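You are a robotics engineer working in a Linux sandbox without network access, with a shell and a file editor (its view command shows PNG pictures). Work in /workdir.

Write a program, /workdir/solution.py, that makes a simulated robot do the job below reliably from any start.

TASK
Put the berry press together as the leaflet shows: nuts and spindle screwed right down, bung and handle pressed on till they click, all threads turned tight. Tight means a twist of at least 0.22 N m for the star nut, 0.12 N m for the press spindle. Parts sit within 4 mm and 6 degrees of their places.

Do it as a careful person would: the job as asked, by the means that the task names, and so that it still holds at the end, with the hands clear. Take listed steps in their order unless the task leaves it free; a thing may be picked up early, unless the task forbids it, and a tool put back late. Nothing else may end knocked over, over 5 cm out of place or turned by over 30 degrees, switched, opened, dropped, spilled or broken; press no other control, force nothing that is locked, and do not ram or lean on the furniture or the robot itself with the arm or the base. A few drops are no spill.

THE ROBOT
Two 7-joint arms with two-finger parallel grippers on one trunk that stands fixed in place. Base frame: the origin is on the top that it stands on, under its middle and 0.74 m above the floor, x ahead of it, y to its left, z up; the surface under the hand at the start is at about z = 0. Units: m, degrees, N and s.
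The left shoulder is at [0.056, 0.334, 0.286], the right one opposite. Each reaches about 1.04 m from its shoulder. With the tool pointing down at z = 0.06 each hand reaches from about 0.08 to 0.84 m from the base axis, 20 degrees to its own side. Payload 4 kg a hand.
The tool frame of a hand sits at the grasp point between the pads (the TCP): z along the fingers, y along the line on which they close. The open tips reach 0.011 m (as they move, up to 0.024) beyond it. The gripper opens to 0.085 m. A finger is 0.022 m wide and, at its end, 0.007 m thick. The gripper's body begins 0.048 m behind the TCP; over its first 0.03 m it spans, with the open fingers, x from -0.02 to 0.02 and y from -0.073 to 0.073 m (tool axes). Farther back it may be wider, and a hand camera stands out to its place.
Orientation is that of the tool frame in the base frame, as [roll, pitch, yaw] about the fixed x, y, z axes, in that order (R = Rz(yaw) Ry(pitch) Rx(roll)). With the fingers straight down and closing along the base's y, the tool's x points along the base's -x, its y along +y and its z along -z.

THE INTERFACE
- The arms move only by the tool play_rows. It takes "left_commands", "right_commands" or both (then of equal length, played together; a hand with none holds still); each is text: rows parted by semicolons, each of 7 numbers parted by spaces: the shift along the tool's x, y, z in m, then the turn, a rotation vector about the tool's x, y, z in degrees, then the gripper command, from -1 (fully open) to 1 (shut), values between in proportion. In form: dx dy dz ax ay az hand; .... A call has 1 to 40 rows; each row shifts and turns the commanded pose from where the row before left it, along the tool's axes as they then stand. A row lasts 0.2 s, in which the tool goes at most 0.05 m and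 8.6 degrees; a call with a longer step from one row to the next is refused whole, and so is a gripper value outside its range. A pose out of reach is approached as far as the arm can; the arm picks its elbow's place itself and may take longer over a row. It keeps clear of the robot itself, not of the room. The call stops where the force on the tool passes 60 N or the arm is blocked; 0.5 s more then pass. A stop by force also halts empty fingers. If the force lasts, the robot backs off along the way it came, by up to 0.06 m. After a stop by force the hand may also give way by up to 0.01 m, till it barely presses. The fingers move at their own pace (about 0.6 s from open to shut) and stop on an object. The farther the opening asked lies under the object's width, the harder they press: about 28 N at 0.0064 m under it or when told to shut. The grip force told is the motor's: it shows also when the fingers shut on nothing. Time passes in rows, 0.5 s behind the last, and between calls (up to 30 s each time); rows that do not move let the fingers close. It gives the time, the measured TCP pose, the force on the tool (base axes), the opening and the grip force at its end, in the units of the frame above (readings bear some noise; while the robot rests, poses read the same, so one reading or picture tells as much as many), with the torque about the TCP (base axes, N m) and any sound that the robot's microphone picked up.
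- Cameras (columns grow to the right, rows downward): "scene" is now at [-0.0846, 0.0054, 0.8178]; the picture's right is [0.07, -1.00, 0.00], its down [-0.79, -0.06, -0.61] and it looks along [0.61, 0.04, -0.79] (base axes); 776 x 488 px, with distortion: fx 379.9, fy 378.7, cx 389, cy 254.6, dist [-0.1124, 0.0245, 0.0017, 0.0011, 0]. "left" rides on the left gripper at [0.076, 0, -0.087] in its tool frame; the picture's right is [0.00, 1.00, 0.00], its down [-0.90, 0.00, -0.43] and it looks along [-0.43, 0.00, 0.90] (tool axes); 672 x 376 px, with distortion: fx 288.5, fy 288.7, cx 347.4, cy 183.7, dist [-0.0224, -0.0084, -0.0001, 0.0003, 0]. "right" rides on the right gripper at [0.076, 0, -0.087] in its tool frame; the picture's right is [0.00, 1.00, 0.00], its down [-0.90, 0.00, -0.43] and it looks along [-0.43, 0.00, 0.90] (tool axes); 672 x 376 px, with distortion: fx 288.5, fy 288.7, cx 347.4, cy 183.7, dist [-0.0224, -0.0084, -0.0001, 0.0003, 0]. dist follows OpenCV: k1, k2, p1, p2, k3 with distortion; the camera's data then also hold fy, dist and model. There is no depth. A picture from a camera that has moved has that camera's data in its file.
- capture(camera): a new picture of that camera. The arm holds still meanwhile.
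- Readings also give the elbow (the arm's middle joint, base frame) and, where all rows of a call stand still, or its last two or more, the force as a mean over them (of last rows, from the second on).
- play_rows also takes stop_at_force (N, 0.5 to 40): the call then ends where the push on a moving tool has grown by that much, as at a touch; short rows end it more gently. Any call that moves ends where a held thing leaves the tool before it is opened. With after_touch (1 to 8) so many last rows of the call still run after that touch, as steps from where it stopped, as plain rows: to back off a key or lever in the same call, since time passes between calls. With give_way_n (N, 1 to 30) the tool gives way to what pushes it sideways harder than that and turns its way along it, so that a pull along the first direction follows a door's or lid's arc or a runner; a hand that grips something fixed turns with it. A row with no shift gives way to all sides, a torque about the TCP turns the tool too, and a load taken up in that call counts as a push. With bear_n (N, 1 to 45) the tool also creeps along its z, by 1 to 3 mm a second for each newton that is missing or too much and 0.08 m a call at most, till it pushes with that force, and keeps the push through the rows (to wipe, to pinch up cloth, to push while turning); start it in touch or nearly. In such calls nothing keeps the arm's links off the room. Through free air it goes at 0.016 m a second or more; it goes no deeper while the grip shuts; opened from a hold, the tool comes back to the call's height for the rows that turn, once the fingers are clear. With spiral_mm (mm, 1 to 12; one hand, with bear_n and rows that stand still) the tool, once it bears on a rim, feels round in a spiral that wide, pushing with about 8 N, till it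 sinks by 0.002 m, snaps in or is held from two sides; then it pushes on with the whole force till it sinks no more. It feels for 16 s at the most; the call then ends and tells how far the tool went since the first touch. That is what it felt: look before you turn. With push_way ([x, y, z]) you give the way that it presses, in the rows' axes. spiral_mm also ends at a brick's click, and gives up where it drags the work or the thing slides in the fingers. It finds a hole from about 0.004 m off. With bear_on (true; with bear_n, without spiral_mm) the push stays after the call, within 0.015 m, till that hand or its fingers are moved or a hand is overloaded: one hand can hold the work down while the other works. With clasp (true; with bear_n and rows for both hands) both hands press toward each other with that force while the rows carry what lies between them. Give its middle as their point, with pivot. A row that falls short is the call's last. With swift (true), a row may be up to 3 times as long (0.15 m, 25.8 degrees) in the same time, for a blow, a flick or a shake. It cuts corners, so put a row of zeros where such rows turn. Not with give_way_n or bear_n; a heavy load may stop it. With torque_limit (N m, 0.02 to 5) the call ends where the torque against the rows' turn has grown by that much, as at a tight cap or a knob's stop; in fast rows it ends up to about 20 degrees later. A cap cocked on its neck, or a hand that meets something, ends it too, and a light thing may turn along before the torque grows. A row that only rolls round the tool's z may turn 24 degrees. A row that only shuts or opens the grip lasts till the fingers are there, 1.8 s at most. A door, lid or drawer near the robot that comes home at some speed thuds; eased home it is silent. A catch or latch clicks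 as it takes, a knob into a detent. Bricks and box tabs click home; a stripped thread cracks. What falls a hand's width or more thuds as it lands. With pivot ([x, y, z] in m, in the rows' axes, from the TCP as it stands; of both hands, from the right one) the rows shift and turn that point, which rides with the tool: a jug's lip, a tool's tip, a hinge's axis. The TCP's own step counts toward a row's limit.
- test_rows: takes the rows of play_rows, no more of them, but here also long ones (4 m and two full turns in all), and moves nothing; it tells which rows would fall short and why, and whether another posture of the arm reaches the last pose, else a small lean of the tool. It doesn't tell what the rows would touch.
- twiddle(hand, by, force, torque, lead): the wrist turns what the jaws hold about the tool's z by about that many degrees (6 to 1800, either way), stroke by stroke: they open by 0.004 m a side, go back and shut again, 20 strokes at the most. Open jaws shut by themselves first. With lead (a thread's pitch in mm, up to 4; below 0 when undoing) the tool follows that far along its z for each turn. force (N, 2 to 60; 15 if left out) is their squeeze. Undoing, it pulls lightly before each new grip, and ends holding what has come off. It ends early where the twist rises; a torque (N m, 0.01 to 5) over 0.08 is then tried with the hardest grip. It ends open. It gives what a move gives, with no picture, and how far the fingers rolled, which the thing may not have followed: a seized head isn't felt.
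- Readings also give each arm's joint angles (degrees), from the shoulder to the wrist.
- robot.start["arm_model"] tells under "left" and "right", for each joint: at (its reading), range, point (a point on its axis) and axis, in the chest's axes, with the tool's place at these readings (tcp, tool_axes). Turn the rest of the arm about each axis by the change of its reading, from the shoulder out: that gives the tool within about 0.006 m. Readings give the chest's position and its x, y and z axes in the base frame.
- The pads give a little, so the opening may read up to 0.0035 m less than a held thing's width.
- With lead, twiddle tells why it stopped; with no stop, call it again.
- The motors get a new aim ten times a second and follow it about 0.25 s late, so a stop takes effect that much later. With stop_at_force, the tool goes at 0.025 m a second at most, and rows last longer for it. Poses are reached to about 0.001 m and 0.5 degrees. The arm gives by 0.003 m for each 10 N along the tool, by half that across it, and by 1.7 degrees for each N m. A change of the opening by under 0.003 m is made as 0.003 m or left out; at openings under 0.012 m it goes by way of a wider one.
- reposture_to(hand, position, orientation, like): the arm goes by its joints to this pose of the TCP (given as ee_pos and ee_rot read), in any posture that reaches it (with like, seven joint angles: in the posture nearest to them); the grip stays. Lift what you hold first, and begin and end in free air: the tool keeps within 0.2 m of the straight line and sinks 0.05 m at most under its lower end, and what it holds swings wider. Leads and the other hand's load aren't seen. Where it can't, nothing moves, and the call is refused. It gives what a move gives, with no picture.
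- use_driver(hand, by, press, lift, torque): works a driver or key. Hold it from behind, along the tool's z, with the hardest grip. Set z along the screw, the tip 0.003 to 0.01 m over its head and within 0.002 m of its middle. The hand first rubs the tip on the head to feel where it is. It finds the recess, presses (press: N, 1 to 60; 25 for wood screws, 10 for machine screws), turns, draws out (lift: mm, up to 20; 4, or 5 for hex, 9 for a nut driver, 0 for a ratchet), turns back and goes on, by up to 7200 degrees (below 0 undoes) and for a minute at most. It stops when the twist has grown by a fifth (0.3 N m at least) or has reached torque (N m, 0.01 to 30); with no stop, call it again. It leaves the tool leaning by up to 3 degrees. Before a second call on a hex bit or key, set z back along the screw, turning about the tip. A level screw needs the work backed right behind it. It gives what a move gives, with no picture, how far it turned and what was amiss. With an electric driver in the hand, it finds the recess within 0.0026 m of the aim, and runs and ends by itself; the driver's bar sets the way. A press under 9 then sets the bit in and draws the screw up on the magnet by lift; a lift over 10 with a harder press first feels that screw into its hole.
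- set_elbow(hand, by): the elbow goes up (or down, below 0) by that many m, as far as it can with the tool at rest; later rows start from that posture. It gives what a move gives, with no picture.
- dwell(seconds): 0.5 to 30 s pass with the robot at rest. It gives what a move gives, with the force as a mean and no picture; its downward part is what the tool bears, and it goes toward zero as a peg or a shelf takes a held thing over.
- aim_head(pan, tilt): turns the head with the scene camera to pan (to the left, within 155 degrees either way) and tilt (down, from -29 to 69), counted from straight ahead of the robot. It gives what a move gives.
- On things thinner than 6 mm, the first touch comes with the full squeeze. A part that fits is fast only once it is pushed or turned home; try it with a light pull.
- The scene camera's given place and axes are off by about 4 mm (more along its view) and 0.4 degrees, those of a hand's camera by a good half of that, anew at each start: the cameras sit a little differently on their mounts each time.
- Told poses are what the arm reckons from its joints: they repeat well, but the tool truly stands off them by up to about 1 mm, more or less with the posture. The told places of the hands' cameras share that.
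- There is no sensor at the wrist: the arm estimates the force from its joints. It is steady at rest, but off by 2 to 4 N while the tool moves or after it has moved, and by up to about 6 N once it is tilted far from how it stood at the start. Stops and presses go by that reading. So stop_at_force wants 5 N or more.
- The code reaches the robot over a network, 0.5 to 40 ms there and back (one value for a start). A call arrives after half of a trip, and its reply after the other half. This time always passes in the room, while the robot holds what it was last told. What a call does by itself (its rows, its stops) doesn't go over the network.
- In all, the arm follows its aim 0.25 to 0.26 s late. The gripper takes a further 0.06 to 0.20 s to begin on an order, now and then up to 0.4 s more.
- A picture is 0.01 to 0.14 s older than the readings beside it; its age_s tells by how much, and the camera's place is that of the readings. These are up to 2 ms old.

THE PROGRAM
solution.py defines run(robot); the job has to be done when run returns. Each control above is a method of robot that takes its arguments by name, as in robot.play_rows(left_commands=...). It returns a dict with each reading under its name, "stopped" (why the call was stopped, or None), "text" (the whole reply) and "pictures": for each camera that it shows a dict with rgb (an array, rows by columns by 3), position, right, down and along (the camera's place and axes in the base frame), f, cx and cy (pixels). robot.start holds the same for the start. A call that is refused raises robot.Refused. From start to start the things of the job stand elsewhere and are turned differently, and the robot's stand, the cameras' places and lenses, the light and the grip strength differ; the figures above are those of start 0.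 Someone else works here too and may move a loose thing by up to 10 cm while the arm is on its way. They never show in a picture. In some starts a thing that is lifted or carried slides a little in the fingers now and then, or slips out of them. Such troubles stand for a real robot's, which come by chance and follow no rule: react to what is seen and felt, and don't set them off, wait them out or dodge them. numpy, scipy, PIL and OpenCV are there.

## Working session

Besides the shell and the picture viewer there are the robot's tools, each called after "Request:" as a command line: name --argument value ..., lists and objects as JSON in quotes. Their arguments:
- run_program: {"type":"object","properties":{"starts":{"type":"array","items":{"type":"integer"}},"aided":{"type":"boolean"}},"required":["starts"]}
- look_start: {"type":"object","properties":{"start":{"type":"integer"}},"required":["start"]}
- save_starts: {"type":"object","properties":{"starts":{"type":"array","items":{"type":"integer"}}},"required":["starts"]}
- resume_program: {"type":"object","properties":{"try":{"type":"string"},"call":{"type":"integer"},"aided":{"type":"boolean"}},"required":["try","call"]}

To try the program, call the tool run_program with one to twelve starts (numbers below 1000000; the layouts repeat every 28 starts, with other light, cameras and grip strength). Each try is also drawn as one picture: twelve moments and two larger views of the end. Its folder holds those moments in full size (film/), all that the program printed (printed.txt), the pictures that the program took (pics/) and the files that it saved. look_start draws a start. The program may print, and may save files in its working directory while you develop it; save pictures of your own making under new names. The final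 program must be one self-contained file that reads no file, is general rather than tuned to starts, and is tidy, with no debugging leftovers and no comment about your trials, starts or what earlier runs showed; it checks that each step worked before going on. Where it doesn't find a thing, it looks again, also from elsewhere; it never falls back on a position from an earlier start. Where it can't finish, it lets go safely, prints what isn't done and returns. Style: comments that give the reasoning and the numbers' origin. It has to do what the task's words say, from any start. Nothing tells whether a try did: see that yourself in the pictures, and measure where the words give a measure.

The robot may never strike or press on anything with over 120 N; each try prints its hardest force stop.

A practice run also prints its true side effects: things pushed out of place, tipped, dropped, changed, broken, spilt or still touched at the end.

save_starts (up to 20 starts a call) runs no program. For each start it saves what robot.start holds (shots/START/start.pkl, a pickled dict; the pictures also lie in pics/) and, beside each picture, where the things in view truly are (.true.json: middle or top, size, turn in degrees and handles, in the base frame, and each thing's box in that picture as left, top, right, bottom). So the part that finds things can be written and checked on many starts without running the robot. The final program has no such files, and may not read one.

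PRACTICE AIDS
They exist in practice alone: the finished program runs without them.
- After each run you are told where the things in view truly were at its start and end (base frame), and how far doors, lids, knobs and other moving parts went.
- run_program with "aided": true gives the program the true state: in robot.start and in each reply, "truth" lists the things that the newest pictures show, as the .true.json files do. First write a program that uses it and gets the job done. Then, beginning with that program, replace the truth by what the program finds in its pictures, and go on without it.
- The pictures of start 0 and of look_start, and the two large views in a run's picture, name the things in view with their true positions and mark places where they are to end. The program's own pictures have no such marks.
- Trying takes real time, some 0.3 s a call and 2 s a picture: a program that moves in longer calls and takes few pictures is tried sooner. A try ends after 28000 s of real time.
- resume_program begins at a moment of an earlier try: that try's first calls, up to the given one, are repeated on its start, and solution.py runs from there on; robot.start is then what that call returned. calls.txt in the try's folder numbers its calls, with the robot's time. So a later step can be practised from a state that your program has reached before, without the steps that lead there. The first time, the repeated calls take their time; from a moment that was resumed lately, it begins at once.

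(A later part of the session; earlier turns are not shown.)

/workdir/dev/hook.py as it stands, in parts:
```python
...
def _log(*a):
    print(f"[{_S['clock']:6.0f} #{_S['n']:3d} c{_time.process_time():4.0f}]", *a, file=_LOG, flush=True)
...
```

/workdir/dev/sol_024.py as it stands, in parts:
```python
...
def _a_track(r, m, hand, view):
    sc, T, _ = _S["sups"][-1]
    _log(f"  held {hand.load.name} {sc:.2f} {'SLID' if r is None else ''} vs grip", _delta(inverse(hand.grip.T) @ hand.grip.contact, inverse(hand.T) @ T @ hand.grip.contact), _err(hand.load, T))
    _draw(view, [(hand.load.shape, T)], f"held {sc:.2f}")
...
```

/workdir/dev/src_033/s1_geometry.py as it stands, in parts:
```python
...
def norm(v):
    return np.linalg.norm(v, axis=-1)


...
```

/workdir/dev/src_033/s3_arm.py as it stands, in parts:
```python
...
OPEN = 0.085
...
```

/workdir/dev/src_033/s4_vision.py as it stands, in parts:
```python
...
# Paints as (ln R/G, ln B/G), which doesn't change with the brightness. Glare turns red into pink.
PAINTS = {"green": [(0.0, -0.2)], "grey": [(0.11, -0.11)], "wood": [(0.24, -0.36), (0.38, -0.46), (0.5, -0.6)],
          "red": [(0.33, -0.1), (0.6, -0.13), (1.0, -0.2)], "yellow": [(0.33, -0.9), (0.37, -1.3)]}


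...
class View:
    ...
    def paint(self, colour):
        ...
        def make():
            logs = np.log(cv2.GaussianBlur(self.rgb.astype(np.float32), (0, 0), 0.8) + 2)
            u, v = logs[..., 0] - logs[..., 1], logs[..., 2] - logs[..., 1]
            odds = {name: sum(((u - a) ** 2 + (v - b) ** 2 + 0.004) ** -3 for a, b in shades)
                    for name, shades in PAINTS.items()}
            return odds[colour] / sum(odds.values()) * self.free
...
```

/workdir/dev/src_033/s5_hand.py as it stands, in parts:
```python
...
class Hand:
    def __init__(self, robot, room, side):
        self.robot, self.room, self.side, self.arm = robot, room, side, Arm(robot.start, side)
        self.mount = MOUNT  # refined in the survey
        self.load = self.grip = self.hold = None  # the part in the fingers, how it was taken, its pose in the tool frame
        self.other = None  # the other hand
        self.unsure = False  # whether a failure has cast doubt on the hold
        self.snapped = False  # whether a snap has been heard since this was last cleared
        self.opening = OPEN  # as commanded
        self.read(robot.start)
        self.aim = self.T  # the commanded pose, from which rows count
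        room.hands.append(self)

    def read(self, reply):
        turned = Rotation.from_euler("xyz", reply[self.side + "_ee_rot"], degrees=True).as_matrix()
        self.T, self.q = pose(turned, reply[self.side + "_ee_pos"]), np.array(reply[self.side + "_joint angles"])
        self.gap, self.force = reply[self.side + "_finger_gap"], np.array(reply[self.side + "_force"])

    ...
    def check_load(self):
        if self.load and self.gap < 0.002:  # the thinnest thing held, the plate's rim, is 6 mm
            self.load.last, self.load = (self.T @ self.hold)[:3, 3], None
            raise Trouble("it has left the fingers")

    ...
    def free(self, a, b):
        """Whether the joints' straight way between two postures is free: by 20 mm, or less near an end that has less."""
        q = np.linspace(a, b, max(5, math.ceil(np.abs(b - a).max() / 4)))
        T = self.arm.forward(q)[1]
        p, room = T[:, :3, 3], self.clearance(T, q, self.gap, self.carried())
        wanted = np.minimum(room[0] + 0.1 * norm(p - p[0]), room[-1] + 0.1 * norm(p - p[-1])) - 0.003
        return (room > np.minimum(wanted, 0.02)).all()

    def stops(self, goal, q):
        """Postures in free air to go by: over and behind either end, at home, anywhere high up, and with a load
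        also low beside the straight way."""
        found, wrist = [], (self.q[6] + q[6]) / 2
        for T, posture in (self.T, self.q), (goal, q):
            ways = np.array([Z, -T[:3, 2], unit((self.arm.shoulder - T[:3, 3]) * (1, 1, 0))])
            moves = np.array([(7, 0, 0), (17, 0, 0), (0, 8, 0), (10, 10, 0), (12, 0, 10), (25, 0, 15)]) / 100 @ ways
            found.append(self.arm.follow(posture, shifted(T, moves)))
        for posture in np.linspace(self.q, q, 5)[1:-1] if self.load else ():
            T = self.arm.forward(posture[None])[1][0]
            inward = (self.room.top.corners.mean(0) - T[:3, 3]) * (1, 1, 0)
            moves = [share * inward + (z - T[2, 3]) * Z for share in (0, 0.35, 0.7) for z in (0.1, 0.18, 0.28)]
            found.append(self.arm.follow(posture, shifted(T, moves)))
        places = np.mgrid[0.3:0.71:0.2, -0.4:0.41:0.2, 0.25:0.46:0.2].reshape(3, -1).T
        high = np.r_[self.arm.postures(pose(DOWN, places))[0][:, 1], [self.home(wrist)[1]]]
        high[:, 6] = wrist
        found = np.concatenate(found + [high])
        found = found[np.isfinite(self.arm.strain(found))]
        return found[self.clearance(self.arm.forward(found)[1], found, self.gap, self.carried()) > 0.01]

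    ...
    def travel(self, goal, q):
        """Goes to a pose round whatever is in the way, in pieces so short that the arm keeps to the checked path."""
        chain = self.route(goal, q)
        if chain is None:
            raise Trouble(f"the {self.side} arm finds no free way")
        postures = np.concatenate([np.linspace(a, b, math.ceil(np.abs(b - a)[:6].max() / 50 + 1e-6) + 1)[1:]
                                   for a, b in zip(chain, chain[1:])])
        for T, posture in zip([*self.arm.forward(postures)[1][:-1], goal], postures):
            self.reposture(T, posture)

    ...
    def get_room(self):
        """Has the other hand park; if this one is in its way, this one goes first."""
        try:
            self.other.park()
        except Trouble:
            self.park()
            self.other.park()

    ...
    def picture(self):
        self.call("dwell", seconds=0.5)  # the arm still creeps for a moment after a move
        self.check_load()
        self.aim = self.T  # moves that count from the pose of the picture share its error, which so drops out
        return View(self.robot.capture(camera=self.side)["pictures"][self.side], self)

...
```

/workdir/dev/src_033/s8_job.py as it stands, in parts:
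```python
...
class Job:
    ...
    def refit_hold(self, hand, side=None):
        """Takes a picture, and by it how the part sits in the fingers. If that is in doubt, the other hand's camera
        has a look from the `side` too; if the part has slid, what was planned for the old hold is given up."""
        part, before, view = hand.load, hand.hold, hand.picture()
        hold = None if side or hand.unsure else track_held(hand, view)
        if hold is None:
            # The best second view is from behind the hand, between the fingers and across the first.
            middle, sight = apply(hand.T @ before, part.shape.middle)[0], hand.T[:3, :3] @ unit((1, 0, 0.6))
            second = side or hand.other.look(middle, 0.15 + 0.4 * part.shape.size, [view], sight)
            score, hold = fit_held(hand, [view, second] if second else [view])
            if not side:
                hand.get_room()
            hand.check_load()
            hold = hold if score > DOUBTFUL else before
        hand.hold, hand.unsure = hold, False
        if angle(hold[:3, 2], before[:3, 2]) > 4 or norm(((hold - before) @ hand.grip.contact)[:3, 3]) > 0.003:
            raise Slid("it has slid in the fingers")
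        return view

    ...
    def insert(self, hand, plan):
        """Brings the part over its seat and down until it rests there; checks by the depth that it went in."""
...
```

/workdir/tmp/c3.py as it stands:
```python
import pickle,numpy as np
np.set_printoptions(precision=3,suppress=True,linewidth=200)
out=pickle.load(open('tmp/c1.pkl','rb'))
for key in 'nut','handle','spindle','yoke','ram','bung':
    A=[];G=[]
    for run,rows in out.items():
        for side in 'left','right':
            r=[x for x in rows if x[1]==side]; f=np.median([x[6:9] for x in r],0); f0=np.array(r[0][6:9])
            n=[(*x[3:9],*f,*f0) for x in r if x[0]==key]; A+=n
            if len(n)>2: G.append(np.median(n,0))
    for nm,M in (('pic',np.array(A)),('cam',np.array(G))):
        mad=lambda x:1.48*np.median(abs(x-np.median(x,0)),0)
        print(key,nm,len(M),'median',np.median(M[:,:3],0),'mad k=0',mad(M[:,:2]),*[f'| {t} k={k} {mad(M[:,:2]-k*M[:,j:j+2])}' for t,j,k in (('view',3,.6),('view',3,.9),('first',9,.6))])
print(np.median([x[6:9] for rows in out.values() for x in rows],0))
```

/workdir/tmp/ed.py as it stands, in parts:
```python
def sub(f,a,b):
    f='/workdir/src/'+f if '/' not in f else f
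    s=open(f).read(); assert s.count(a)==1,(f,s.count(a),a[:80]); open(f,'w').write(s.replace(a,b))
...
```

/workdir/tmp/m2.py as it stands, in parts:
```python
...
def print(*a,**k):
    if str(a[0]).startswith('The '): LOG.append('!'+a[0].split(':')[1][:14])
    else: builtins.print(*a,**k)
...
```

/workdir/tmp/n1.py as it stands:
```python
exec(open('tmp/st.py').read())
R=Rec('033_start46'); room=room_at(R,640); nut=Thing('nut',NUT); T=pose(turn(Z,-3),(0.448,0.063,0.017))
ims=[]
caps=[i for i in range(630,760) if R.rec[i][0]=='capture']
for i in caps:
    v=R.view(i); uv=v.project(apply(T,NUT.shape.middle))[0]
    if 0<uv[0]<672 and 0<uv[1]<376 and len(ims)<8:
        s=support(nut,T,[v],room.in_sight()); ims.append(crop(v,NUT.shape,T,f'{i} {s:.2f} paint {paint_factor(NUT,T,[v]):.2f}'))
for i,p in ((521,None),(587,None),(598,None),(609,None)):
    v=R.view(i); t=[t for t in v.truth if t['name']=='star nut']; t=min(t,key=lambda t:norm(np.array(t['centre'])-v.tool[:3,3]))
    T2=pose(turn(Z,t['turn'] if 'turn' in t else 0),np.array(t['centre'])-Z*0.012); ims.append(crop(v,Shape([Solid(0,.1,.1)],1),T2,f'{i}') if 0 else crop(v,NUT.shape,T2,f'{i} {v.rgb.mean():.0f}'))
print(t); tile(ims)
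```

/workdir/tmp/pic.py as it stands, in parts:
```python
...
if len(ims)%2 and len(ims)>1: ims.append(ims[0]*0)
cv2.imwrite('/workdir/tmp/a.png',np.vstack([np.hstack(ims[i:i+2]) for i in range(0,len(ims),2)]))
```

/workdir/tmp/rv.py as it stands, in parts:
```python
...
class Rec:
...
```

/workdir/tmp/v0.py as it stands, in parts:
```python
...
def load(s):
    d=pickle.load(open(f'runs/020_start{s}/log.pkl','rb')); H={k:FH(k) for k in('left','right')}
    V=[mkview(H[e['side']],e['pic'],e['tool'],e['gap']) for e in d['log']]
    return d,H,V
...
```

```bash
cd /workdir; cat dev/hook.py; cat tmp/rv.py; cat tmp/st.py; cat tmp/ed.py; cat tmp/lg.sh
```

```text
# ---- dev hook (not part of the final program)
import pickle as _pickle, time as _time, traceback as _tb, os as _os
_LOG = open("log.txt", "w"); _REC = []; _S = dict(clock=0.0, n=0, ov=0, truth=[])
np.set_printoptions(linewidth=200, suppress=True, precision=1)
def _log(*a):
    print(f"[{_S['clock']:6.0f} #{_S['n']:3d} c{_time.process_time():4.0f}]", *a, file=_LOG, flush=True)
def _slim(r):
    r = dict(r)
    if r.get("pictures"):
        r["pictures"] = {k: {**p, "rgb": cv2.imencode(".png", p["rgb"])[1]} for k, p in r["pictures"].items()}
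    return r
class _Robot:
    def __init__(s, robot):
        s.r, s.start, s.Refused = robot, robot.start, robot.Refused
        _REC.append(("start", {}, _slim(robot.start)))
    def __getattr__(s, name):
        def call(**k):
            _S["n"] += 1
            try:
                r = getattr(s.r, name)(**k)
            except s.Refused as e:
                _REC.append((name, k, str(e))); _log("REFUSED", name, np.array(k.get("position", 0)) * 1e3, e); raise
            _REC.append((name, k, _slim(r))); _S["clock"] = r.get("clock", _S["clock"])
            if r.get("truth") and name == "capture": _S["truth"] = r["truth"]
            extra = [l[:48] for l in r["text"].splitlines() if l.startswith(("heard", "stopped", "fingers rolled", "spiral", "felt"))]
            side = k.get("hand") or ("left" if "left_commands" in k else "right")
            if extra or name == "twiddle" or "bear_n" in k:
                _log("   ", name, {a: b for a, b in k.items() if not a.endswith("commands") and a not in ("like", "push_way")}, extra,
                     "p", np.array(r[side + "_ee_pos"]) * 1e3, "F", np.array(r[side + "_force"]), "gap", round(r[side + "_finger_gap"] * 1e3, 1))
            return r
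        return call
def _draw(view, items, tag, crop=True):
    c = view.project(apply(items[0][1], items[0][0].middle))[0]
    r = max(50, min(190, 0.75 * items[0][0].size * view.K[0, 0] / norm(view.T[:3, 3] - apply(items[0][1], items[0][0].middle)[0])))
    scale, o = 200 / r, c - r
    im = cv2.warpAffine(view.rgb[..., ::-1].copy(), np.c_[np.eye(2) * scale, -o * scale], (400, 400), flags=cv2.INTER_CUBIC)
    for k, (shape, T) in enumerate(items):
        P, D = view.edges(shape, T)
        for u, v in (view.project(apply(T, P)) - o) * scale:
            if abs(u) < 1e4 and abs(v) < 1e4: cv2.circle(im, (int(round(u)), int(round(v))), 1, [(0, 255, 0), (255, 255, 0), (255, 0, 255)][k % 3], -1)
    _S["ov"] += 1
    cv2.putText(im, f"{_S['ov']} #{_S['n']} {tag}", (4, 16), 0, 0.5, (0, 0, 255), 2)
    cv2.imwrite(f"ov{_S['ov']:03d}.jpg", im)
def _err(thing, T):
    key = {"bung": "outlet bung", "base": "press base"}.get(thing.name, thing.name)
    m = apply(T, thing.shape.middle)[0]
    c = [np.array(t["centre"]) for t in _S["truth"] if key in t["name"] and "centre" in t]
    return f"mid {m * 1e3} tilt {angle(T[:3, 2], Z):.0f}" + (f" err {(m - min(c, key=lambda c: norm(c - m))) * 1e3}" if c else "")
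def _delta(A, B):
    D = inverse(A) @ B
    return f"d {(B[:3, 3] - A[:3, 3]) * 1e3} r {Rotation.from_matrix(B[:3, :3] @ A[:3, :3].T).as_rotvec(degrees=True)}"
def _wrap(owner, name, after=None, before=None):
    f = owner[name] if isinstance(owner, dict) else getattr(owner, name)
    def g(*a, **k):
        m = before(*a, **k) if before else None
        try:
            r = f(*a, **k)
        except Trouble as e:
            if not getattr(e, "told", 0): e.told = 1; _log("TROUBLE in", name, ":", e)
            raise
        if after:
            try: after(r, m, *a, **k)
            except Exception: _log("hook error", _tb.format_exc())
        return r
    owner.__setitem__(name, g) if isinstance(owner, dict) else setattr(owner, name, g)
_G = globals()
def _a_search(r, m, room, thing, views, centre, radius):
    _log(f"  search {thing.name} r{radius:.2f} n{len(views)} -> {r[0]:.2f}", _err(thing, r[1]) if r[1] is not None else "")
    _S["views"] = views
_wrap(_G, "search", _a_search)
def _a_support(r, m, thing, T, views, others=()): _S["sup"] = r; _S["sups"] = _S.get("sups", [])[-30:] + [(r, T, views)]
_wrap(_G, "support", _a_support)
def _a_held(r, m, hand, views, reach=14):
    _log(f"  HELD2 {hand.load.name} {r[0]:.2f} vs grip", _delta(inverse(hand.grip.T) @ hand.grip.contact, r[1] @ hand.grip.contact), _err(hand.load, hand.T @ r[1]))
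    for view in views: _draw(view, [(hand.load.shape, hand.T @ r[1])], f"held2 {r[0]:.2f}")
_wrap(_G, "fit_held", _a_held)
def _a_track(r, m, hand, view):
    sc, T, _ = _S["sups"][0]
    _log(f"  held {hand.load.name} {sc:.2f} {'SLID' if r is None else ''} vs grip", _delta(inverse(hand.grip.T) @ hand.grip.contact, inverse(hand.T) @ T @ hand.grip.contact), _err(hand.load, T))
    _draw(view, [(hand.load.shape, T)], f"held {sc:.2f}")
_wrap(_G, "track_held", _a_track, lambda *a: _S.update(sups=[]))
def _a_seated(r, m, room, part, views):
    o = part.offset(r[1])
    _log(f"  seated {part.name} n{len(views)} {r[0]:.2f} off {o[0] * 1e3:.1f} {o[1] * 1e3:.1f} {o[2]:.1f}", _err(part, r[1]))
    _draw(views[-1], [(part.shape, r[1])], f"seated {r[0]:.2f}")
_wrap(_G, "fit_seated", _a_seated)
_wrap(_G, "fit_mount", lambda r, m, views, things=(): _log("  mount", views[0].hand.side, _delta(MOUNT, r)))
def _b_confirm(s, hand, part): _S["sups"] = []; return part.T
def _a_confirm(r, m, s, hand, part):
    sc, T, views = _S["sups"][0]
    _log(f"  confirm {part.name} {sc:.2f}", _delta(m @ pose(p=part.shape.middle), part.T @ pose(p=part.shape.middle)), _err(part, part.T))
    _draw(views[0], [(part.shape, part.T)], f"confirm {sc:.2f}")
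_wrap(Job, "confirm", _a_confirm, _b_confirm)
def _b_press(s, hand, view): return s.press.T
def _a_press(r, m, s, hand, view):
    _log(f"  press {_S['sup']:.2f}", _delta(m, s.press.T), "at", s.press.T[:3, 3] * 1e3)
    _draw(view, [(s.press.shape, s.press.T)], f"press {_S['sup']:.2f}")
_wrap(Job, "refit_press", _a_press, _b_press)
def _a_pick(r, m, hands, part, *a):
    _log("  pick", part.name, r and (r[0].side, round(r[2].width * 1e3), r[2].T[:3, 3] * 1e3, r[2].T[:3, 2], "lean", round(angle((part.T @ r[1] @ r[2].T)[:3, 2], -Z))))
_wrap(_G, "picking", _a_pick)
_wrap(Hand, "close_on", lambda r, m, s, part, grip: _log(f"  closed {s.side} {s.gap * 1e3:.1f} of {grip.width * 1e3:.0f}"))
def _a_insert(r, m, s, hand, plan):
    o = hand.load.offset(hand.T @ hand.hold); _log(f"  inserted off {o[0] * 1e3:.1f} {(o[1] - hand.load.touch) * 1e3:.1f} {o[2]:.1f} cost {plan[0]:.0f}")
_wrap(Job, "insert", _a_insert)
for _n in "pass_over put_down locate press_home screw_home survey finish".split():
    _wrap(Job, _n, None, lambda *a, _n=_n: _log(" ", _n))
_STATES = {}
def _b_attempt(s, part):
    _log("ATTEMPT", part.name)
    K = {v: k for k, v in _G.items() if isinstance(v, Kind)}
    _STATES[_S["n"]] = dict(things=[(t.name, K[t.kind], t.T, getattr(t, "last", None)) for t in s.room.ground[1:] + s.room.things], todo=len(s.todo),
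        mounts=[h.mount for h in s.hands], loads=[h.load and (h.grip.T, h.grip.contact, h.grip.width, h.hold) for h in s.hands])
    _pickle.dump(_STATES, open("states.pkl", "wb"))
_wrap(Job, "attempt", None, _b_attempt)
_wrap(Job, "verify", lambda r, m, s, part, views: _log("DONE", part.name))
_run = run
def run(robot):
    try:
        _run(_Robot(robot))
    except Exception:
        _log(_tb.format_exc()); print(_tb.format_exc()[-600:])
    finally:
        _log("END"); _pickle.dump(_REC, open("rec.pkl", "wb"))
exec(open('tmp/v0.py').read())
import re,glob
class Stub:
    def shapes(s): return [(shape,s.T) for shape in hand_at(s.gap)]
class Rec:
    def __init__(s,run):
        s.d=glob.glob(f'runs/{run}*')[0]; s.rec=pickle.load(open(s.d+'/rec.pkl','rb')); s.mount={}
        for l in open(s.d+'/log.txt'):
            m=re.search(r'mount (\w+) d \[(.*?)\] r \[(.*?)\]',l)
            if m: s.mount[m[1]]=pose(Rotation.from_rotvec(np.array(m[3].split(),float),degrees=True).as_matrix()@MOUNT[:3,:3],MOUNT[:3,3]+np.array(m[2].split(),float)*MM)
    def view(s,i):
        while not(s.rec[i][0]=='capture' and isinstance(s.rec[i][2],dict)): i-=1
        side=s.rec[i][1]['camera']; p=dict(s.rec[i][2]['pictures'][side]); p['rgb']=cv2.imdecode(p['rgb'],1)
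        j=i
        while not(isinstance(s.rec[j][2],dict) and side+'_ee_pos' in s.rec[j][2]): j-=1
        r=s.rec[j][2]; h=Stub(); h.side=side; h.mount=s.mount[side]; h.gap=r[side+'_finger_gap']
        h.T=pose(Rotation.from_euler('xyz',r[side+'_ee_rot'],degrees=True).as_matrix(),r[side+'_ee_pos'])
        v=View(p,h); v.truth=s.rec[i][2].get('truth',[]); return v
def crop(view,shape,T,tag=''):
    c=view.project(apply(T,shape.middle))[0]; r=max(30,min(190,0.75*shape.size*view.K[0,0]/norm(view.T[:3,3]-apply(T,shape.middle)[0])))
    scale,o=200/r,c-r
    im=cv2.warpAffine(view.rgb[...,::-1].copy(),np.c_[np.eye(2)*scale,-o*scale],(400,400),flags=cv2.INTER_CUBIC)
    im=(255*(im/255)**.7).astype(np.uint8)
    for u,v in (view.project(apply(T,view.edges(shape,T)[0]))-o)*scale: cv2.circle(im,(int(round(u)),int(round(v))),1,(0,255,0),-1)
    cv2.putText(im,tag,(4,16),0,.5,(0,0,255),2); return im
def tile(ims,c=4):
    ims=list(ims)
    while len(ims)%c: ims.append(ims[0]*0)
    cv2.imwrite('tmp/a.png',np.vstack([np.hstack(ims[i:i+c]) for i in range(0,len(ims),c)]))
exec(open('tmp/rv.py').read())
def room_at(R,n):
    S=pickle.load(open(R.d+'/states.pkl','rb')); s=S[max(k for k in S if k<=n)]
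    room=Room(); R.mount=dict(zip(('left','right'),s['mounts']))
    for name,k,T,last in s['things']:
        t=room.press if name=='base' else Thing(name,globals()[k]); t.T=T; t.last=last
        (room.ground if name=='board' else room.things).append(t)
    room.unknown=-1; return room
def get(room,name): return [t for t in room.things if t.name==name][0]
def sub(f,a,b):
    f='/workdir/src/'+f if '/' not in f else f
    s=open(f).read(); assert s.count(a)==1,(f,s.count(a),a[:80]); open(f,'w').write(s.replace(a,b))
def cut(f,a,b,new):
    """replace from the start of a up to (not including) b"""
    f='/workdir/src/'+f if '/' not in f else f
    s=open(f).read(); assert s.count(a)==1,(f,s.count(a),a); i=s.index(a); j=s.index(b,i+1) if b else len(s); open(f,'w').write(s[:i]+new+s[j:])
#!/bin/bash
# usage: lg.sh run  -> only the notable lines of the logs
for d in /workdir/runs/$1*; do echo "== $(basename $d) $(tail -1 $d/log.txt | cut -c1-22)"; grep -E "TROUBLE|SLID|HELD2|REFUSED|locate|Error|error|spiral|put_down|left the|thud|crack" $d/log.txt | cut -c1-${2:-150} | head -${3:-14}; done
```

```bash
cd /workdir; cat > tmp/c4.py <<'E'
import pickle,numpy as np
np.set_printoptions(precision=2,suppress=True,linewidth=200)
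out=pickle.load(open('tmp/c1.pkl','rb'))
P0={"green": [(0.0, -0.2)], "grey": [(0.11, -0.11)], "wood": [(0.24, -0.36), (0.38, -0.46), (0.5, -0.6)],
          "red": [(0.33, -0.1), (0.6, -0.13), (1.0, -0.2)], "yellow": [(0.33, -0.9), (0.37, -1.3)]}
P1=dict(P0,grey=[(0.11,-0.11),(0.19,-0.17)])
def prob(P,u,v,c):
    o={n:sum(((u-a)**2+(v-b)**2+.004)**-3 for a,b in s) for n,s in P.items()}; return o[c]/sum(o.values())
own=dict(nut='grey',handle='grey',spindle='grey',yoke='red',ram='wood',bung='yellow')
F=np.array([.154,-.147])
for key,c in own.items():
    res={}
    for nm,P,k in (('old',P0,0),('wb.6',P0,.6),('wb.8',P0,.8),('warm',P1,0),('warm+wb',P1,.6)):
        cams=[]
        for run,rows in out.items():
            for side in 'left','right':
                n=np.array([x[3:9] for x in rows if x[1]==side and x[0]==key])
                if len(n)<3: continue
                uv=n[:,:2]-k*(n[:,3:5]-F); cams.append(np.median(prob(P,*uv.T,c)))
        cams=np.sort(cams); print(key,nm,len(cams),cams[:8],'frac<.6',np.mean(cams<.6).round(2))
    n=np.array([x[3:12] for rows in out.values() for x in rows if x[0]==key]); print('   lnG part-finger',np.percentile(n[:,2]-n[:,5],[5,25,50,75,95]),'part-all',np.percentile(n[:,2]-n[:,8],[5,25,50,75,95]))
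E
python tmp/c4.py
```

```text
nut old 58 [0.4  0.46 0.84 0.9  0.91 0.91 0.92 0.95] frac<.6 0.03
nut wb.6 58 [0.71 0.89 0.9  0.91 0.92 0.94 0.96 0.96] frac<.6 0.0
nut wb.8 58 [0.54 0.84 0.86 0.9  0.92 0.92 0.94 0.95] frac<.6 0.02
nut warm 58 [0.91 0.91 0.93 0.96 0.98 0.98 0.98 0.98] frac<.6 0.0
nut warm+wb 58 [0.94 0.96 0.98 0.98 0.99 0.99 0.99 0.99] frac<.6 0.0
   lnG part-finger [-0.5  -0.1   0.22  0.52  1.01] part-all [-1.64 -1.1  -0.83 -0.62 -0.19]
handle old 34 [0.41 0.44 0.79 0.84 0.89 0.89 0.9  0.9 ] frac<.6 0.06
handle wb.6 34 [0.44 0.68 0.82 0.82 0.86 0.87 0.91 0.94] frac<.6 0.03
handle wb.8 34 [0.26 0.6  0.71 0.76 0.76 0.88 0.9  0.93] frac<.6 0.03
handle warm 34 [0.81 0.85 0.9  0.9  0.96 0.97 0.97 0.97] frac<.6 0.0
handle warm+wb 34 [0.87 0.89 0.9  0.95 0.98 0.98 0.98 0.99] frac<.6 0.0
   lnG part-finger [-0.66 -0.12  0.12  0.4   0.84] part-all [-1.82 -1.26 -0.91 -0.72 -0.35]
spindle old 57 [0.   0.02 0.02 0.11 0.23 0.33 0.49 0.72] frac<.6 0.12
spindle wb.6 57 [0.   0.15 0.18 0.29 0.38 0.5  0.51 0.58] frac<.6 0.14
spindle wb.8 57 [0.   0.1  0.22 0.32 0.35 0.45 0.51 0.61] frac<.6 0.12
spindle warm 57 [0.   0.24 0.35 0.5  0.81 0.85 0.9  0.92] frac<.6 0.07
spindle warm+wb 57 [0.02 0.51 0.86 0.92 0.94 0.95 0.96 0.96] frac<.6 0.04
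   lnG part-finger [0.14 0.6  0.86 1.16 1.49] part-all [-0.92 -0.41 -0.16  0.1   0.45]
yoke old 51 [0.99 1.   1.   1.   1.   1.   1.   1.  ] frac<.6 0.0
yoke wb.6 51 [0.99 1.   1.   1.   1.   1.   1.   1.  ] frac<.6 0.0
yoke wb.8 51 [0.99 1.   1.   1.   1.   1.   1.   1.  ] frac<.6 0.0
yoke warm 51 [0.99 0.99 1.   1.   1.   1.   1.   1.  ] frac<.6 0.0
yoke warm+wb 51 [0.99 1.   1.   1.   1.   1.   1.   1.  ] frac<.6 0.0
   lnG part-finger [-0.38  0.1   0.37  0.56  0.96] part-all [-1.21 -0.86 -0.73 -0.53 -0.07]
ram old 58 [0. 0. 0. 0. 0. 0. 0. 0.] frac<.6 0.43
ram wb.6 58 [0. 0. 0. 0. 0. 0. 0. 0.] frac<.6 0.43
ram wb.8 58 [0. 0. 0. 0. 0. 0. 0. 0.] frac<.6 0.43
ram warm 58 [0. 0. 0. 0. 0. 0. 0. 0.] frac<.6 0.45
ram warm+wb 58 [0. 0. 0. 0. 0. 0. 0. 0.] frac<.6 0.43
   lnG part-finger [-0.36  0.29  0.73  1.13  1.41] part-all [-1.33 -0.81 -0.3   0.07  0.46]
bung old 59 [0.99 0.99 0.99 0.99 0.99 0.99 1.   1.  ] frac<.6 0.0
bung wb.6 59 [0.98 0.99 1.   1.   1.   1.   1.   1.  ] frac<.6 0.0
bung wb.8 59 [0.98 0.99 1.   1.   1.   1.   1.   1.  ] frac<.6 0.0
bung warm 59 [0.99 0.99 0.99 0.99 0.99 0.99 1.   1.  ] frac<.6 0.0
bung warm+wb 59 [0.98 0.99 1.   1.   1.   1.   1.   1.  ] frac<.6 0.0
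   lnG part-finger [-0.12  0.71  1.02  1.26  1.58] part-all [-1.17 -0.33  0.06  0.28  0.45]
```

```bash
cd /workdir; python tmp/c3.py | grep cam | cut -c1-220; python - <<'E'
import pickle,numpy as np
np.set_printoptions(precision=2,suppress=True,linewidth=200)
out=pickle.load(open('tmp/c1.pkl','rb'))
d=[];f0=[]
for run,rows in out.items():
    for side in 'left','right':
        r=np.array([x[6:8] for x in rows if x[1]==side]); d+=list(r-np.median(r,0)); f0.append(np.median(r,0))
print(np.percentile(d,[0.5,2,10,50,90,98,99.5],axis=0).T); print(np.percentile(f0,[0,5,25,50,75,95,100],axis=0).T)
E
```

```text
nut cam 58 median [ 0.128 -0.095  3.776] mad k=0 [0.033 0.045] | view k=0.6 [0.029 0.025] | view k=0.9 [0.036 0.038] | first k=0.6 [0.03 0.04]
handle cam 34 median [ 0.119 -0.097  3.628] mad k=0 [0.043 0.037] | view k=0.6 [0.026 0.027] | view k=0.9 [0.031 0.035] | first k=0.6 [0.032 0.049]
spindle cam 57 median [ 0.118 -0.115  4.459] mad k=0 [0.056 0.06 ] | view k=0.6 [0.04  0.054] | view k=0.9 [0.043 0.067] | first k=0.6 [0.048 0.05 ]
yoke cam 51 median [ 0.973 -0.227  3.836] mad k=0 [0.124 0.044] | view k=0.6 [0.118 0.032] | view k=0.9 [0.109 0.038] | first k=0.6 [0.139 0.042]
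ram cam 58 median [ 0.336 -0.385  4.24 ] mad k=0 [0.11  0.083] | view k=0.6 [0.071 0.061] | view k=0.9 [0.072 0.06 ] | first k=0.6 [0.097 0.064]
bung cam 59 median [ 0.392 -1.213  4.612] mad k=0 [0.044 0.099] | view k=0.6 [0.025 0.107] | view k=0.9 [0.022 0.109] | first k=0.6 [0.04  0.102]
[[-0.09 -0.08 -0.05  0.    0.05  0.08  0.12]
 [-0.14 -0.1  -0.05  0.    0.05  0.1   0.12]]
[[ 0.03  0.05  0.11  0.16  0.18  0.23  0.28]
 [-0.28 -0.21 -0.19 -0.15 -0.11 -0.05 -0.02]]
```

```bash
cd /workdir; python - <<'E'
import sys; sys.path.insert(0,'/workdir/tmp')
from ed import *
sub('s4_vision.py','''PAINTS = {"green": [(0.0, -0.2)], "grey": [(0.11, -0.11)], "wood": [(0.24, -0.36), (0.38, -0.46), (0.5, -0.6)],
          "red": [(0.33, -0.1), (0.6, -0.13), (1.0, -0.2)], "yellow": [(0.33, -0.9), (0.37, -1.3)]}
''','''PAINTS = {"green": [(0.0, -0.2)], "grey": [(0.11, -0.11), (0.18, -0.16)],
          "wood": [(0.24, -0.36), (0.38, -0.46), (0.5, -0.6)], "red": [(0.33, -0.1), (0.6, -0.13), (1.0, -0.2)],
          "yellow": [(0.33, -0.9), (0.37, -1.3)]}
FINGER_PAINT = 0.154, -0.147  # in the same light
''')
sub('s4_vision.py','''            u, v = logs[..., 0] - logs[..., 1], logs[..., 2] - logs[..., 1]
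''','''            hues = logs[..., ::2] - logs[..., 1:2]
            if self.hand:  # the fingers show the colour cast; as they also mirror what is near, they count only in part
                fingers = hues[8:-8, 8:-8][self.free[8:-8, 8:-8] == 0]
                hues = hues - 0.6 * np.clip(np.median(fingers, 0) - FINGER_PAINT, -0.14, 0.14).astype(np.float32)
            u, v = hues[..., 0], hues[..., 1]
''')
sub('s5_hand.py','''        self.opening = OPEN  # as commanded
''','''        self.opening = OPEN  # as commanded
        self.trail = np.zeros((0, 7))  # the postures by which it came to where it is
''')
sub('s5_hand.py','''        """Postures in free air to go by: over and behind either end, at home, anywhere high up, and with a load
        also low beside the straight way."""
        found, wrist = [], (self.q[6] + q[6]) / 2
''','''        """Postures in free air to go by: back the way it came, over and behind either end, at home, anywhere high up,
        and with a load also low beside the straight way."""
        found, wrist = [self.trail], (self.q[6] + q[6]) / 2
''')
sub('s5_hand.py','''        postures = np.concatenate([np.linspace(a, b, math.ceil(np.abs(b - a)[:6].max() / 50 + 1e-6) + 1)[1:]
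''','''        self.trail = chain[:-1]
        postures = np.concatenate([np.linspace(a, b, math.ceil(np.abs(b - a)[:6].max() / 50 + 1e-6) + 1)[1:]
''')
sub('s8_job.py','''            if not side:
                hand.get_room()
            hand.check_load()
''','''            if not side:
                T, q = hand.T, hand.q
                hand.get_room()
                if norm(hand.T[:3, 3] - T[:3, 3]) > 0.005:  # it had to make way
                    hand.travel(T, q)
                    view = hand.picture()
            hand.check_load()
''')
E
./mk.sh; export OMP_NUM_THREADS=1 OPENBLAS_NUM_THREADS=1; head -5 tmp/v0.py; python tmp/n1.py | cut -c1-200
```

```text
2039 solution.py
import sys,pickle,time,glob; sys.path.insert(0,'tmp')
exec(''.join(open(f).read() for f in sorted(glob.glob('src/s[1-9]*.py'))))
from tab2 import truth
np.set_printoptions(linewidth=200,suppress=True,precision=2)
class FH:
{'name': 'star nut', 'centre': [0.437, -0.106, 0.09], 'size': [0.037, 0.032, 0.022], 'yaw': -20.0, 'tilt': 1, 'foot_top_z': [0.079, 0.101]}
```

```bash
cd /workdir; sed -n '/ATTEMPT handle/,/DONE handle/p' runs/033_start23/log.txt | cut -c1-175 | head -70
```

```text
[  1443 #499 c 157] ATTEMPT handle
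[  1443 #499 c 164]   pick handle ('left', 16, array([46. ,  0. , -3.9]), array([-0.,  0.,  1.]), 'lean', 0)
[  1460 #505 c 165]   search handle r0.01 n1 -> 1.19 mid [541.9 526.4  10.9] tilt 180 err [-0.1 -0.6 -1.1]
[  1460 #505 c 165]   confirm handle 1.23 d [ 0.1 -0.7 -0.2] r [ 0.2 -0.6 -0.1] mid [541.7 526.3  10.6] tilt 179 err [-0.3 -0.7 -1.4]
[  1465 #508 c 165]   closed left 16.7 of 16
[  1469 #511 c 165]   held handle 0.16  vs grip d [-0.  0. -0.] r [-14.  -0.   0.] mid [541.4 526.8  70.4] tilt 166 err [-0.6 -0.2 -2.6]
[  1469 #511 c 165] TROUBLE in attempt : it has slid in the fingers
[  1469 #511 c 165] ATTEMPT handle
[  1470 #513 c 165]   held handle 0.43  vs grip d [-0.5 -0.  -0.4] r [-24.    0.1   0. ] mid [540.8 527.   70.6] tilt 156 err [-1.2 -0.  -2.4]
[  1470 #513 c 166]   pass_over
[  1479 #517 c 167]   held handle 0.39  vs grip d [-0.6 -0.  -0.4] r [-26.    0.3   0.1] mid [520.1 108.8 276.3] tilt 72 err [ 0.1 -3.2  0.3]
[  1479 #517 c 167] TROUBLE in pass_over : it has slid in the fingers
[  1479 #517 c 167] ATTEMPT handle
[  1480 #519 c 167]   held handle 0.37  vs grip d [-0.6  0.  -0.5] r [-30.    0.5   0.1] mid [520.1 108.7 276.2] tilt 68 err [ 0.1 -3.3 -0.8]
[  1480 #519 c 167] TROUBLE in attempt : it has slid in the fingers
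[  1480 #519 c 167] ATTEMPT handle
[  1481 #521 c 167]   held handle 0.41  vs grip d [-0.7  0.  -0.5] r [-26.    0.7   0.2] mid [520.1 108.6 276.3] tilt 72 err [ 0.1 -3.4 -0.7]
[  1481 #521 c 167] TROUBLE in attempt : it has slid in the fingers
[  1481 #521 c 167] ATTEMPT handle
[  1482 #523 c 167]   held handle 0.42  vs grip d [-0.7  0.1 -0.5] r [-34.    0.8   0.3] mid [520.1 108.3 276.1] tilt 65 err [ 0.1 -3.7 -0.9]
[  1482 #523 c 168]   pass_over
[  1485 #526 c 168]   held handle 0.46  vs grip d [-0.7  0.1 -0.5] r [-36.    0.9   0.3] mid [520.2 108.2 276. ] tilt 63 err [ 0.2 -3.8 -1. ]
[  1492 #533 c 169]   HELD2 handle 0.41 vs grip d [ -0.7  -4.1 -12.1] r [-19.5   2.8  -0.1] mid [516.1 118.4 274.1] tilt 79 err [-4.9  6.4 -1.9]
[  1492 #533 c 169]   HELD2 handle 0.46 vs grip d [ 1.  -0.6 -2.7] r [-19.5  -2.2   0.8] mid [520.1 113.5 274.9] tilt 77 err [-0.9  1.5 -1.1]
[  1498 #536 c 169]   closed right 25.7 of 24
[  1507 #542 c 169]   held handle 0.09  vs grip d [ 0. -0.  0.] r [-0. -0. 14.] mid [519.8 114.4 274.4] tilt 77 err [ 0.8 -0.6  0.4]
[  1514 #547 c 170]   held handle 0.05  vs grip d [0.4 0.3 0.3] r [ 0.1  1.3 14.1] mid [470.2   2.4 267.1] tilt 0 err [ 1.2 -0.6  0.1]
[  1514 #547 c 170]   press 0.82 d [ 0.6 -0.2  0. ] r [ 0.  -0.   0.2] at [470.9   2.   -0.9]
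[  1517 #550 c 170]   held handle 0.09  vs grip d [-0.2  0.5 -0.1] r [ 0.2  1.8 14.7] mid [471.    2.2 259.4] tilt 0 err [ 1.  -0.8  1.4]
[  1517 #550 c 171]   press 0.83 d [ 0.4 -0.   0. ] r [ 0. -0.  0.] at [471.3   2.   -0.9]
[  1522 #552 c 171]     play_rows {'stop_at_force': 7} ['stopped in row 14 (right hand): the force on the'] p [471.9   2.4 253.4] F [-1.3  0.8  1.1] gap 24.0
[  1522 #553 c 171]     play_rows {'bear_n': 12} [] p [472.1   2.7 252.9] F [-1.2  0.7  9.7] gap 24.0
[  1524 #554 c 171]     play_rows {'bear_n': 16} [] p [472.3   2.8 253.1] F [-2.1  0.9 14.4] gap 24.0
[  1524 #555 c 171]     play_rows {'bear_n': 4} [] p [472.4   2.8 253.2] F [-0.8  0.9  5.7] gap 24.0
[  1524 #555 c 171]   inserted off 0.6 -0.4 0.2 cost 69
[  1524 #555 c 171]   press_home
[  1525 #556 c 171]     play_rows {'bear_n': 12} [] p [472.3   2.8 253.2] F [ 0.   0.7 10. ] gap 24.0
[  1526 #557 c 171]     play_rows {'bear_n': 16} [] p [472.5   2.8 253.1] F [-2.2  0.8 14.6] gap 24.0
[  1527 #558 c 171]     play_rows {'bear_n': 20} [] p [472.5   2.7 253. ] F [-1.9 -0.1 19. ] gap 24.0
[  1528 #559 c 171]     play_rows {'bear_n': 24} ['heard: snap'] p [472.1   2.5 251.8] F [-1.4 -1.5 20.6] gap 24.0
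[  1529 #560 c 171]     play_rows {'bear_n': 4} [] p [472.3   2.6 251.8] F [-2.  -1.4  6.9] gap 24.0
[  1533 #564 c 171]   seated handle n1 1.21 off 0.6 0.7 0.1 mid [470.7   2.3 231.8] tilt 0 err [-0.3  0.3 -2.2]
[  1533 #564 c 171] DONE handle
```

```bash
cd /workdir; export OMP_NUM_THREADS=1 OPENBLAS_NUM_THREADS=1; python - <<'E'
import sys; sys.path.insert(0,'/workdir/tmp')
from ed import *
sub('/workdir/dev/hook.py','''    sc, T, _ = _S["sups"][0]
    _log(f"  held ''','''    sc, T, _ = _S["sups"][-1]
    _log(f"  held ''')
exec(open('tmp/st.py').read())
R=Rec('033_start23'); ims=[]
for i in (505,511,513,517,519,521,523,526,533,542):
    v=R.view(i); t=[t for t in v.truth if 'handle' in t['name']]
    print(i,t[0] if t else None)
    if i in (511,513,517,523,526,533): ims.append(cv2.putText(v.rgb[...,::-1].copy(),str(i),(4,16),0,.6,(0,0,255),2))
cv2.imwrite('tmp/b.png',np.vstack([np.hstack(ims[i:i+2]) for i in (0,2,4)]))
E
```

```text
505 {'name': 'press handle', 'centre': [0.542, 0.527, 0.012], 'size': [0.104, 0.024, 0.024], 'yaw': -159.0, 'tilt': 180, 'foot_top_z': [0.0, 0.024]}
511 {'name': 'press handle', 'centre': [0.542, 0.527, 0.073], 'size': [0.104, 0.024, 0.024], 'yaw': -159.0, 'tilt': 180, 'foot_top_z': [0.061, 0.085]}
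513 {'name': 'press handle', 'centre': [0.542, 0.527, 0.073], 'size': [0.104, 0.024, 0.024], 'yaw': -159.0, 'tilt': 180, 'foot_top_z': [0.061, 0.085]}
517 {'name': 'press handle', 'centre': [0.52, 0.112, 0.276], 'size': [0.104, 0.024, 0.024], 'yaw': -162.0, 'tilt': 97, 'foot_top_z': [0.248, 0.305]}
519 {'name': 'press handle', 'centre': [0.52, 0.112, 0.277], 'size': [0.104, 0.024, 0.024], 'yaw': -162.0, 'tilt': 97, 'foot_top_z': [0.248, 0.305]}
521 {'name': 'press handle', 'centre': [0.52, 0.112, 0.277], 'size': [0.104, 0.024, 0.024], 'yaw': -162.0, 'tilt': 97, 'foot_top_z': [0.248, 0.305]}
523 {'name': 'press handle', 'centre': [0.52, 0.112, 0.277], 'size': [0.104, 0.024, 0.024], 'yaw': -162.0, 'tilt': 97, 'foot_top_z': [0.248, 0.305]}
526 {'name': 'press handle', 'centre': [0.52, 0.112, 0.277], 'size': [0.104, 0.024, 0.024], 'yaw': -162.0, 'tilt': 97, 'foot_top_z': [0.248, 0.305]}
533 {'name': 'press handle', 'centre': [0.521, 0.112, 0.276], 'size': [0.104, 0.024, 0.024], 'yaw': -162.0, 'tilt': 97, 'foot_top_z': [0.248, 0.305]}
542 {'name': 'press handle', 'centre': [0.519, 0.115, 0.274], 'size': [0.104, 0.024, 0.024], 'yaw': -164.0, 'tilt': 83, 'foot_top_z': [0.246, 0.302]}
```

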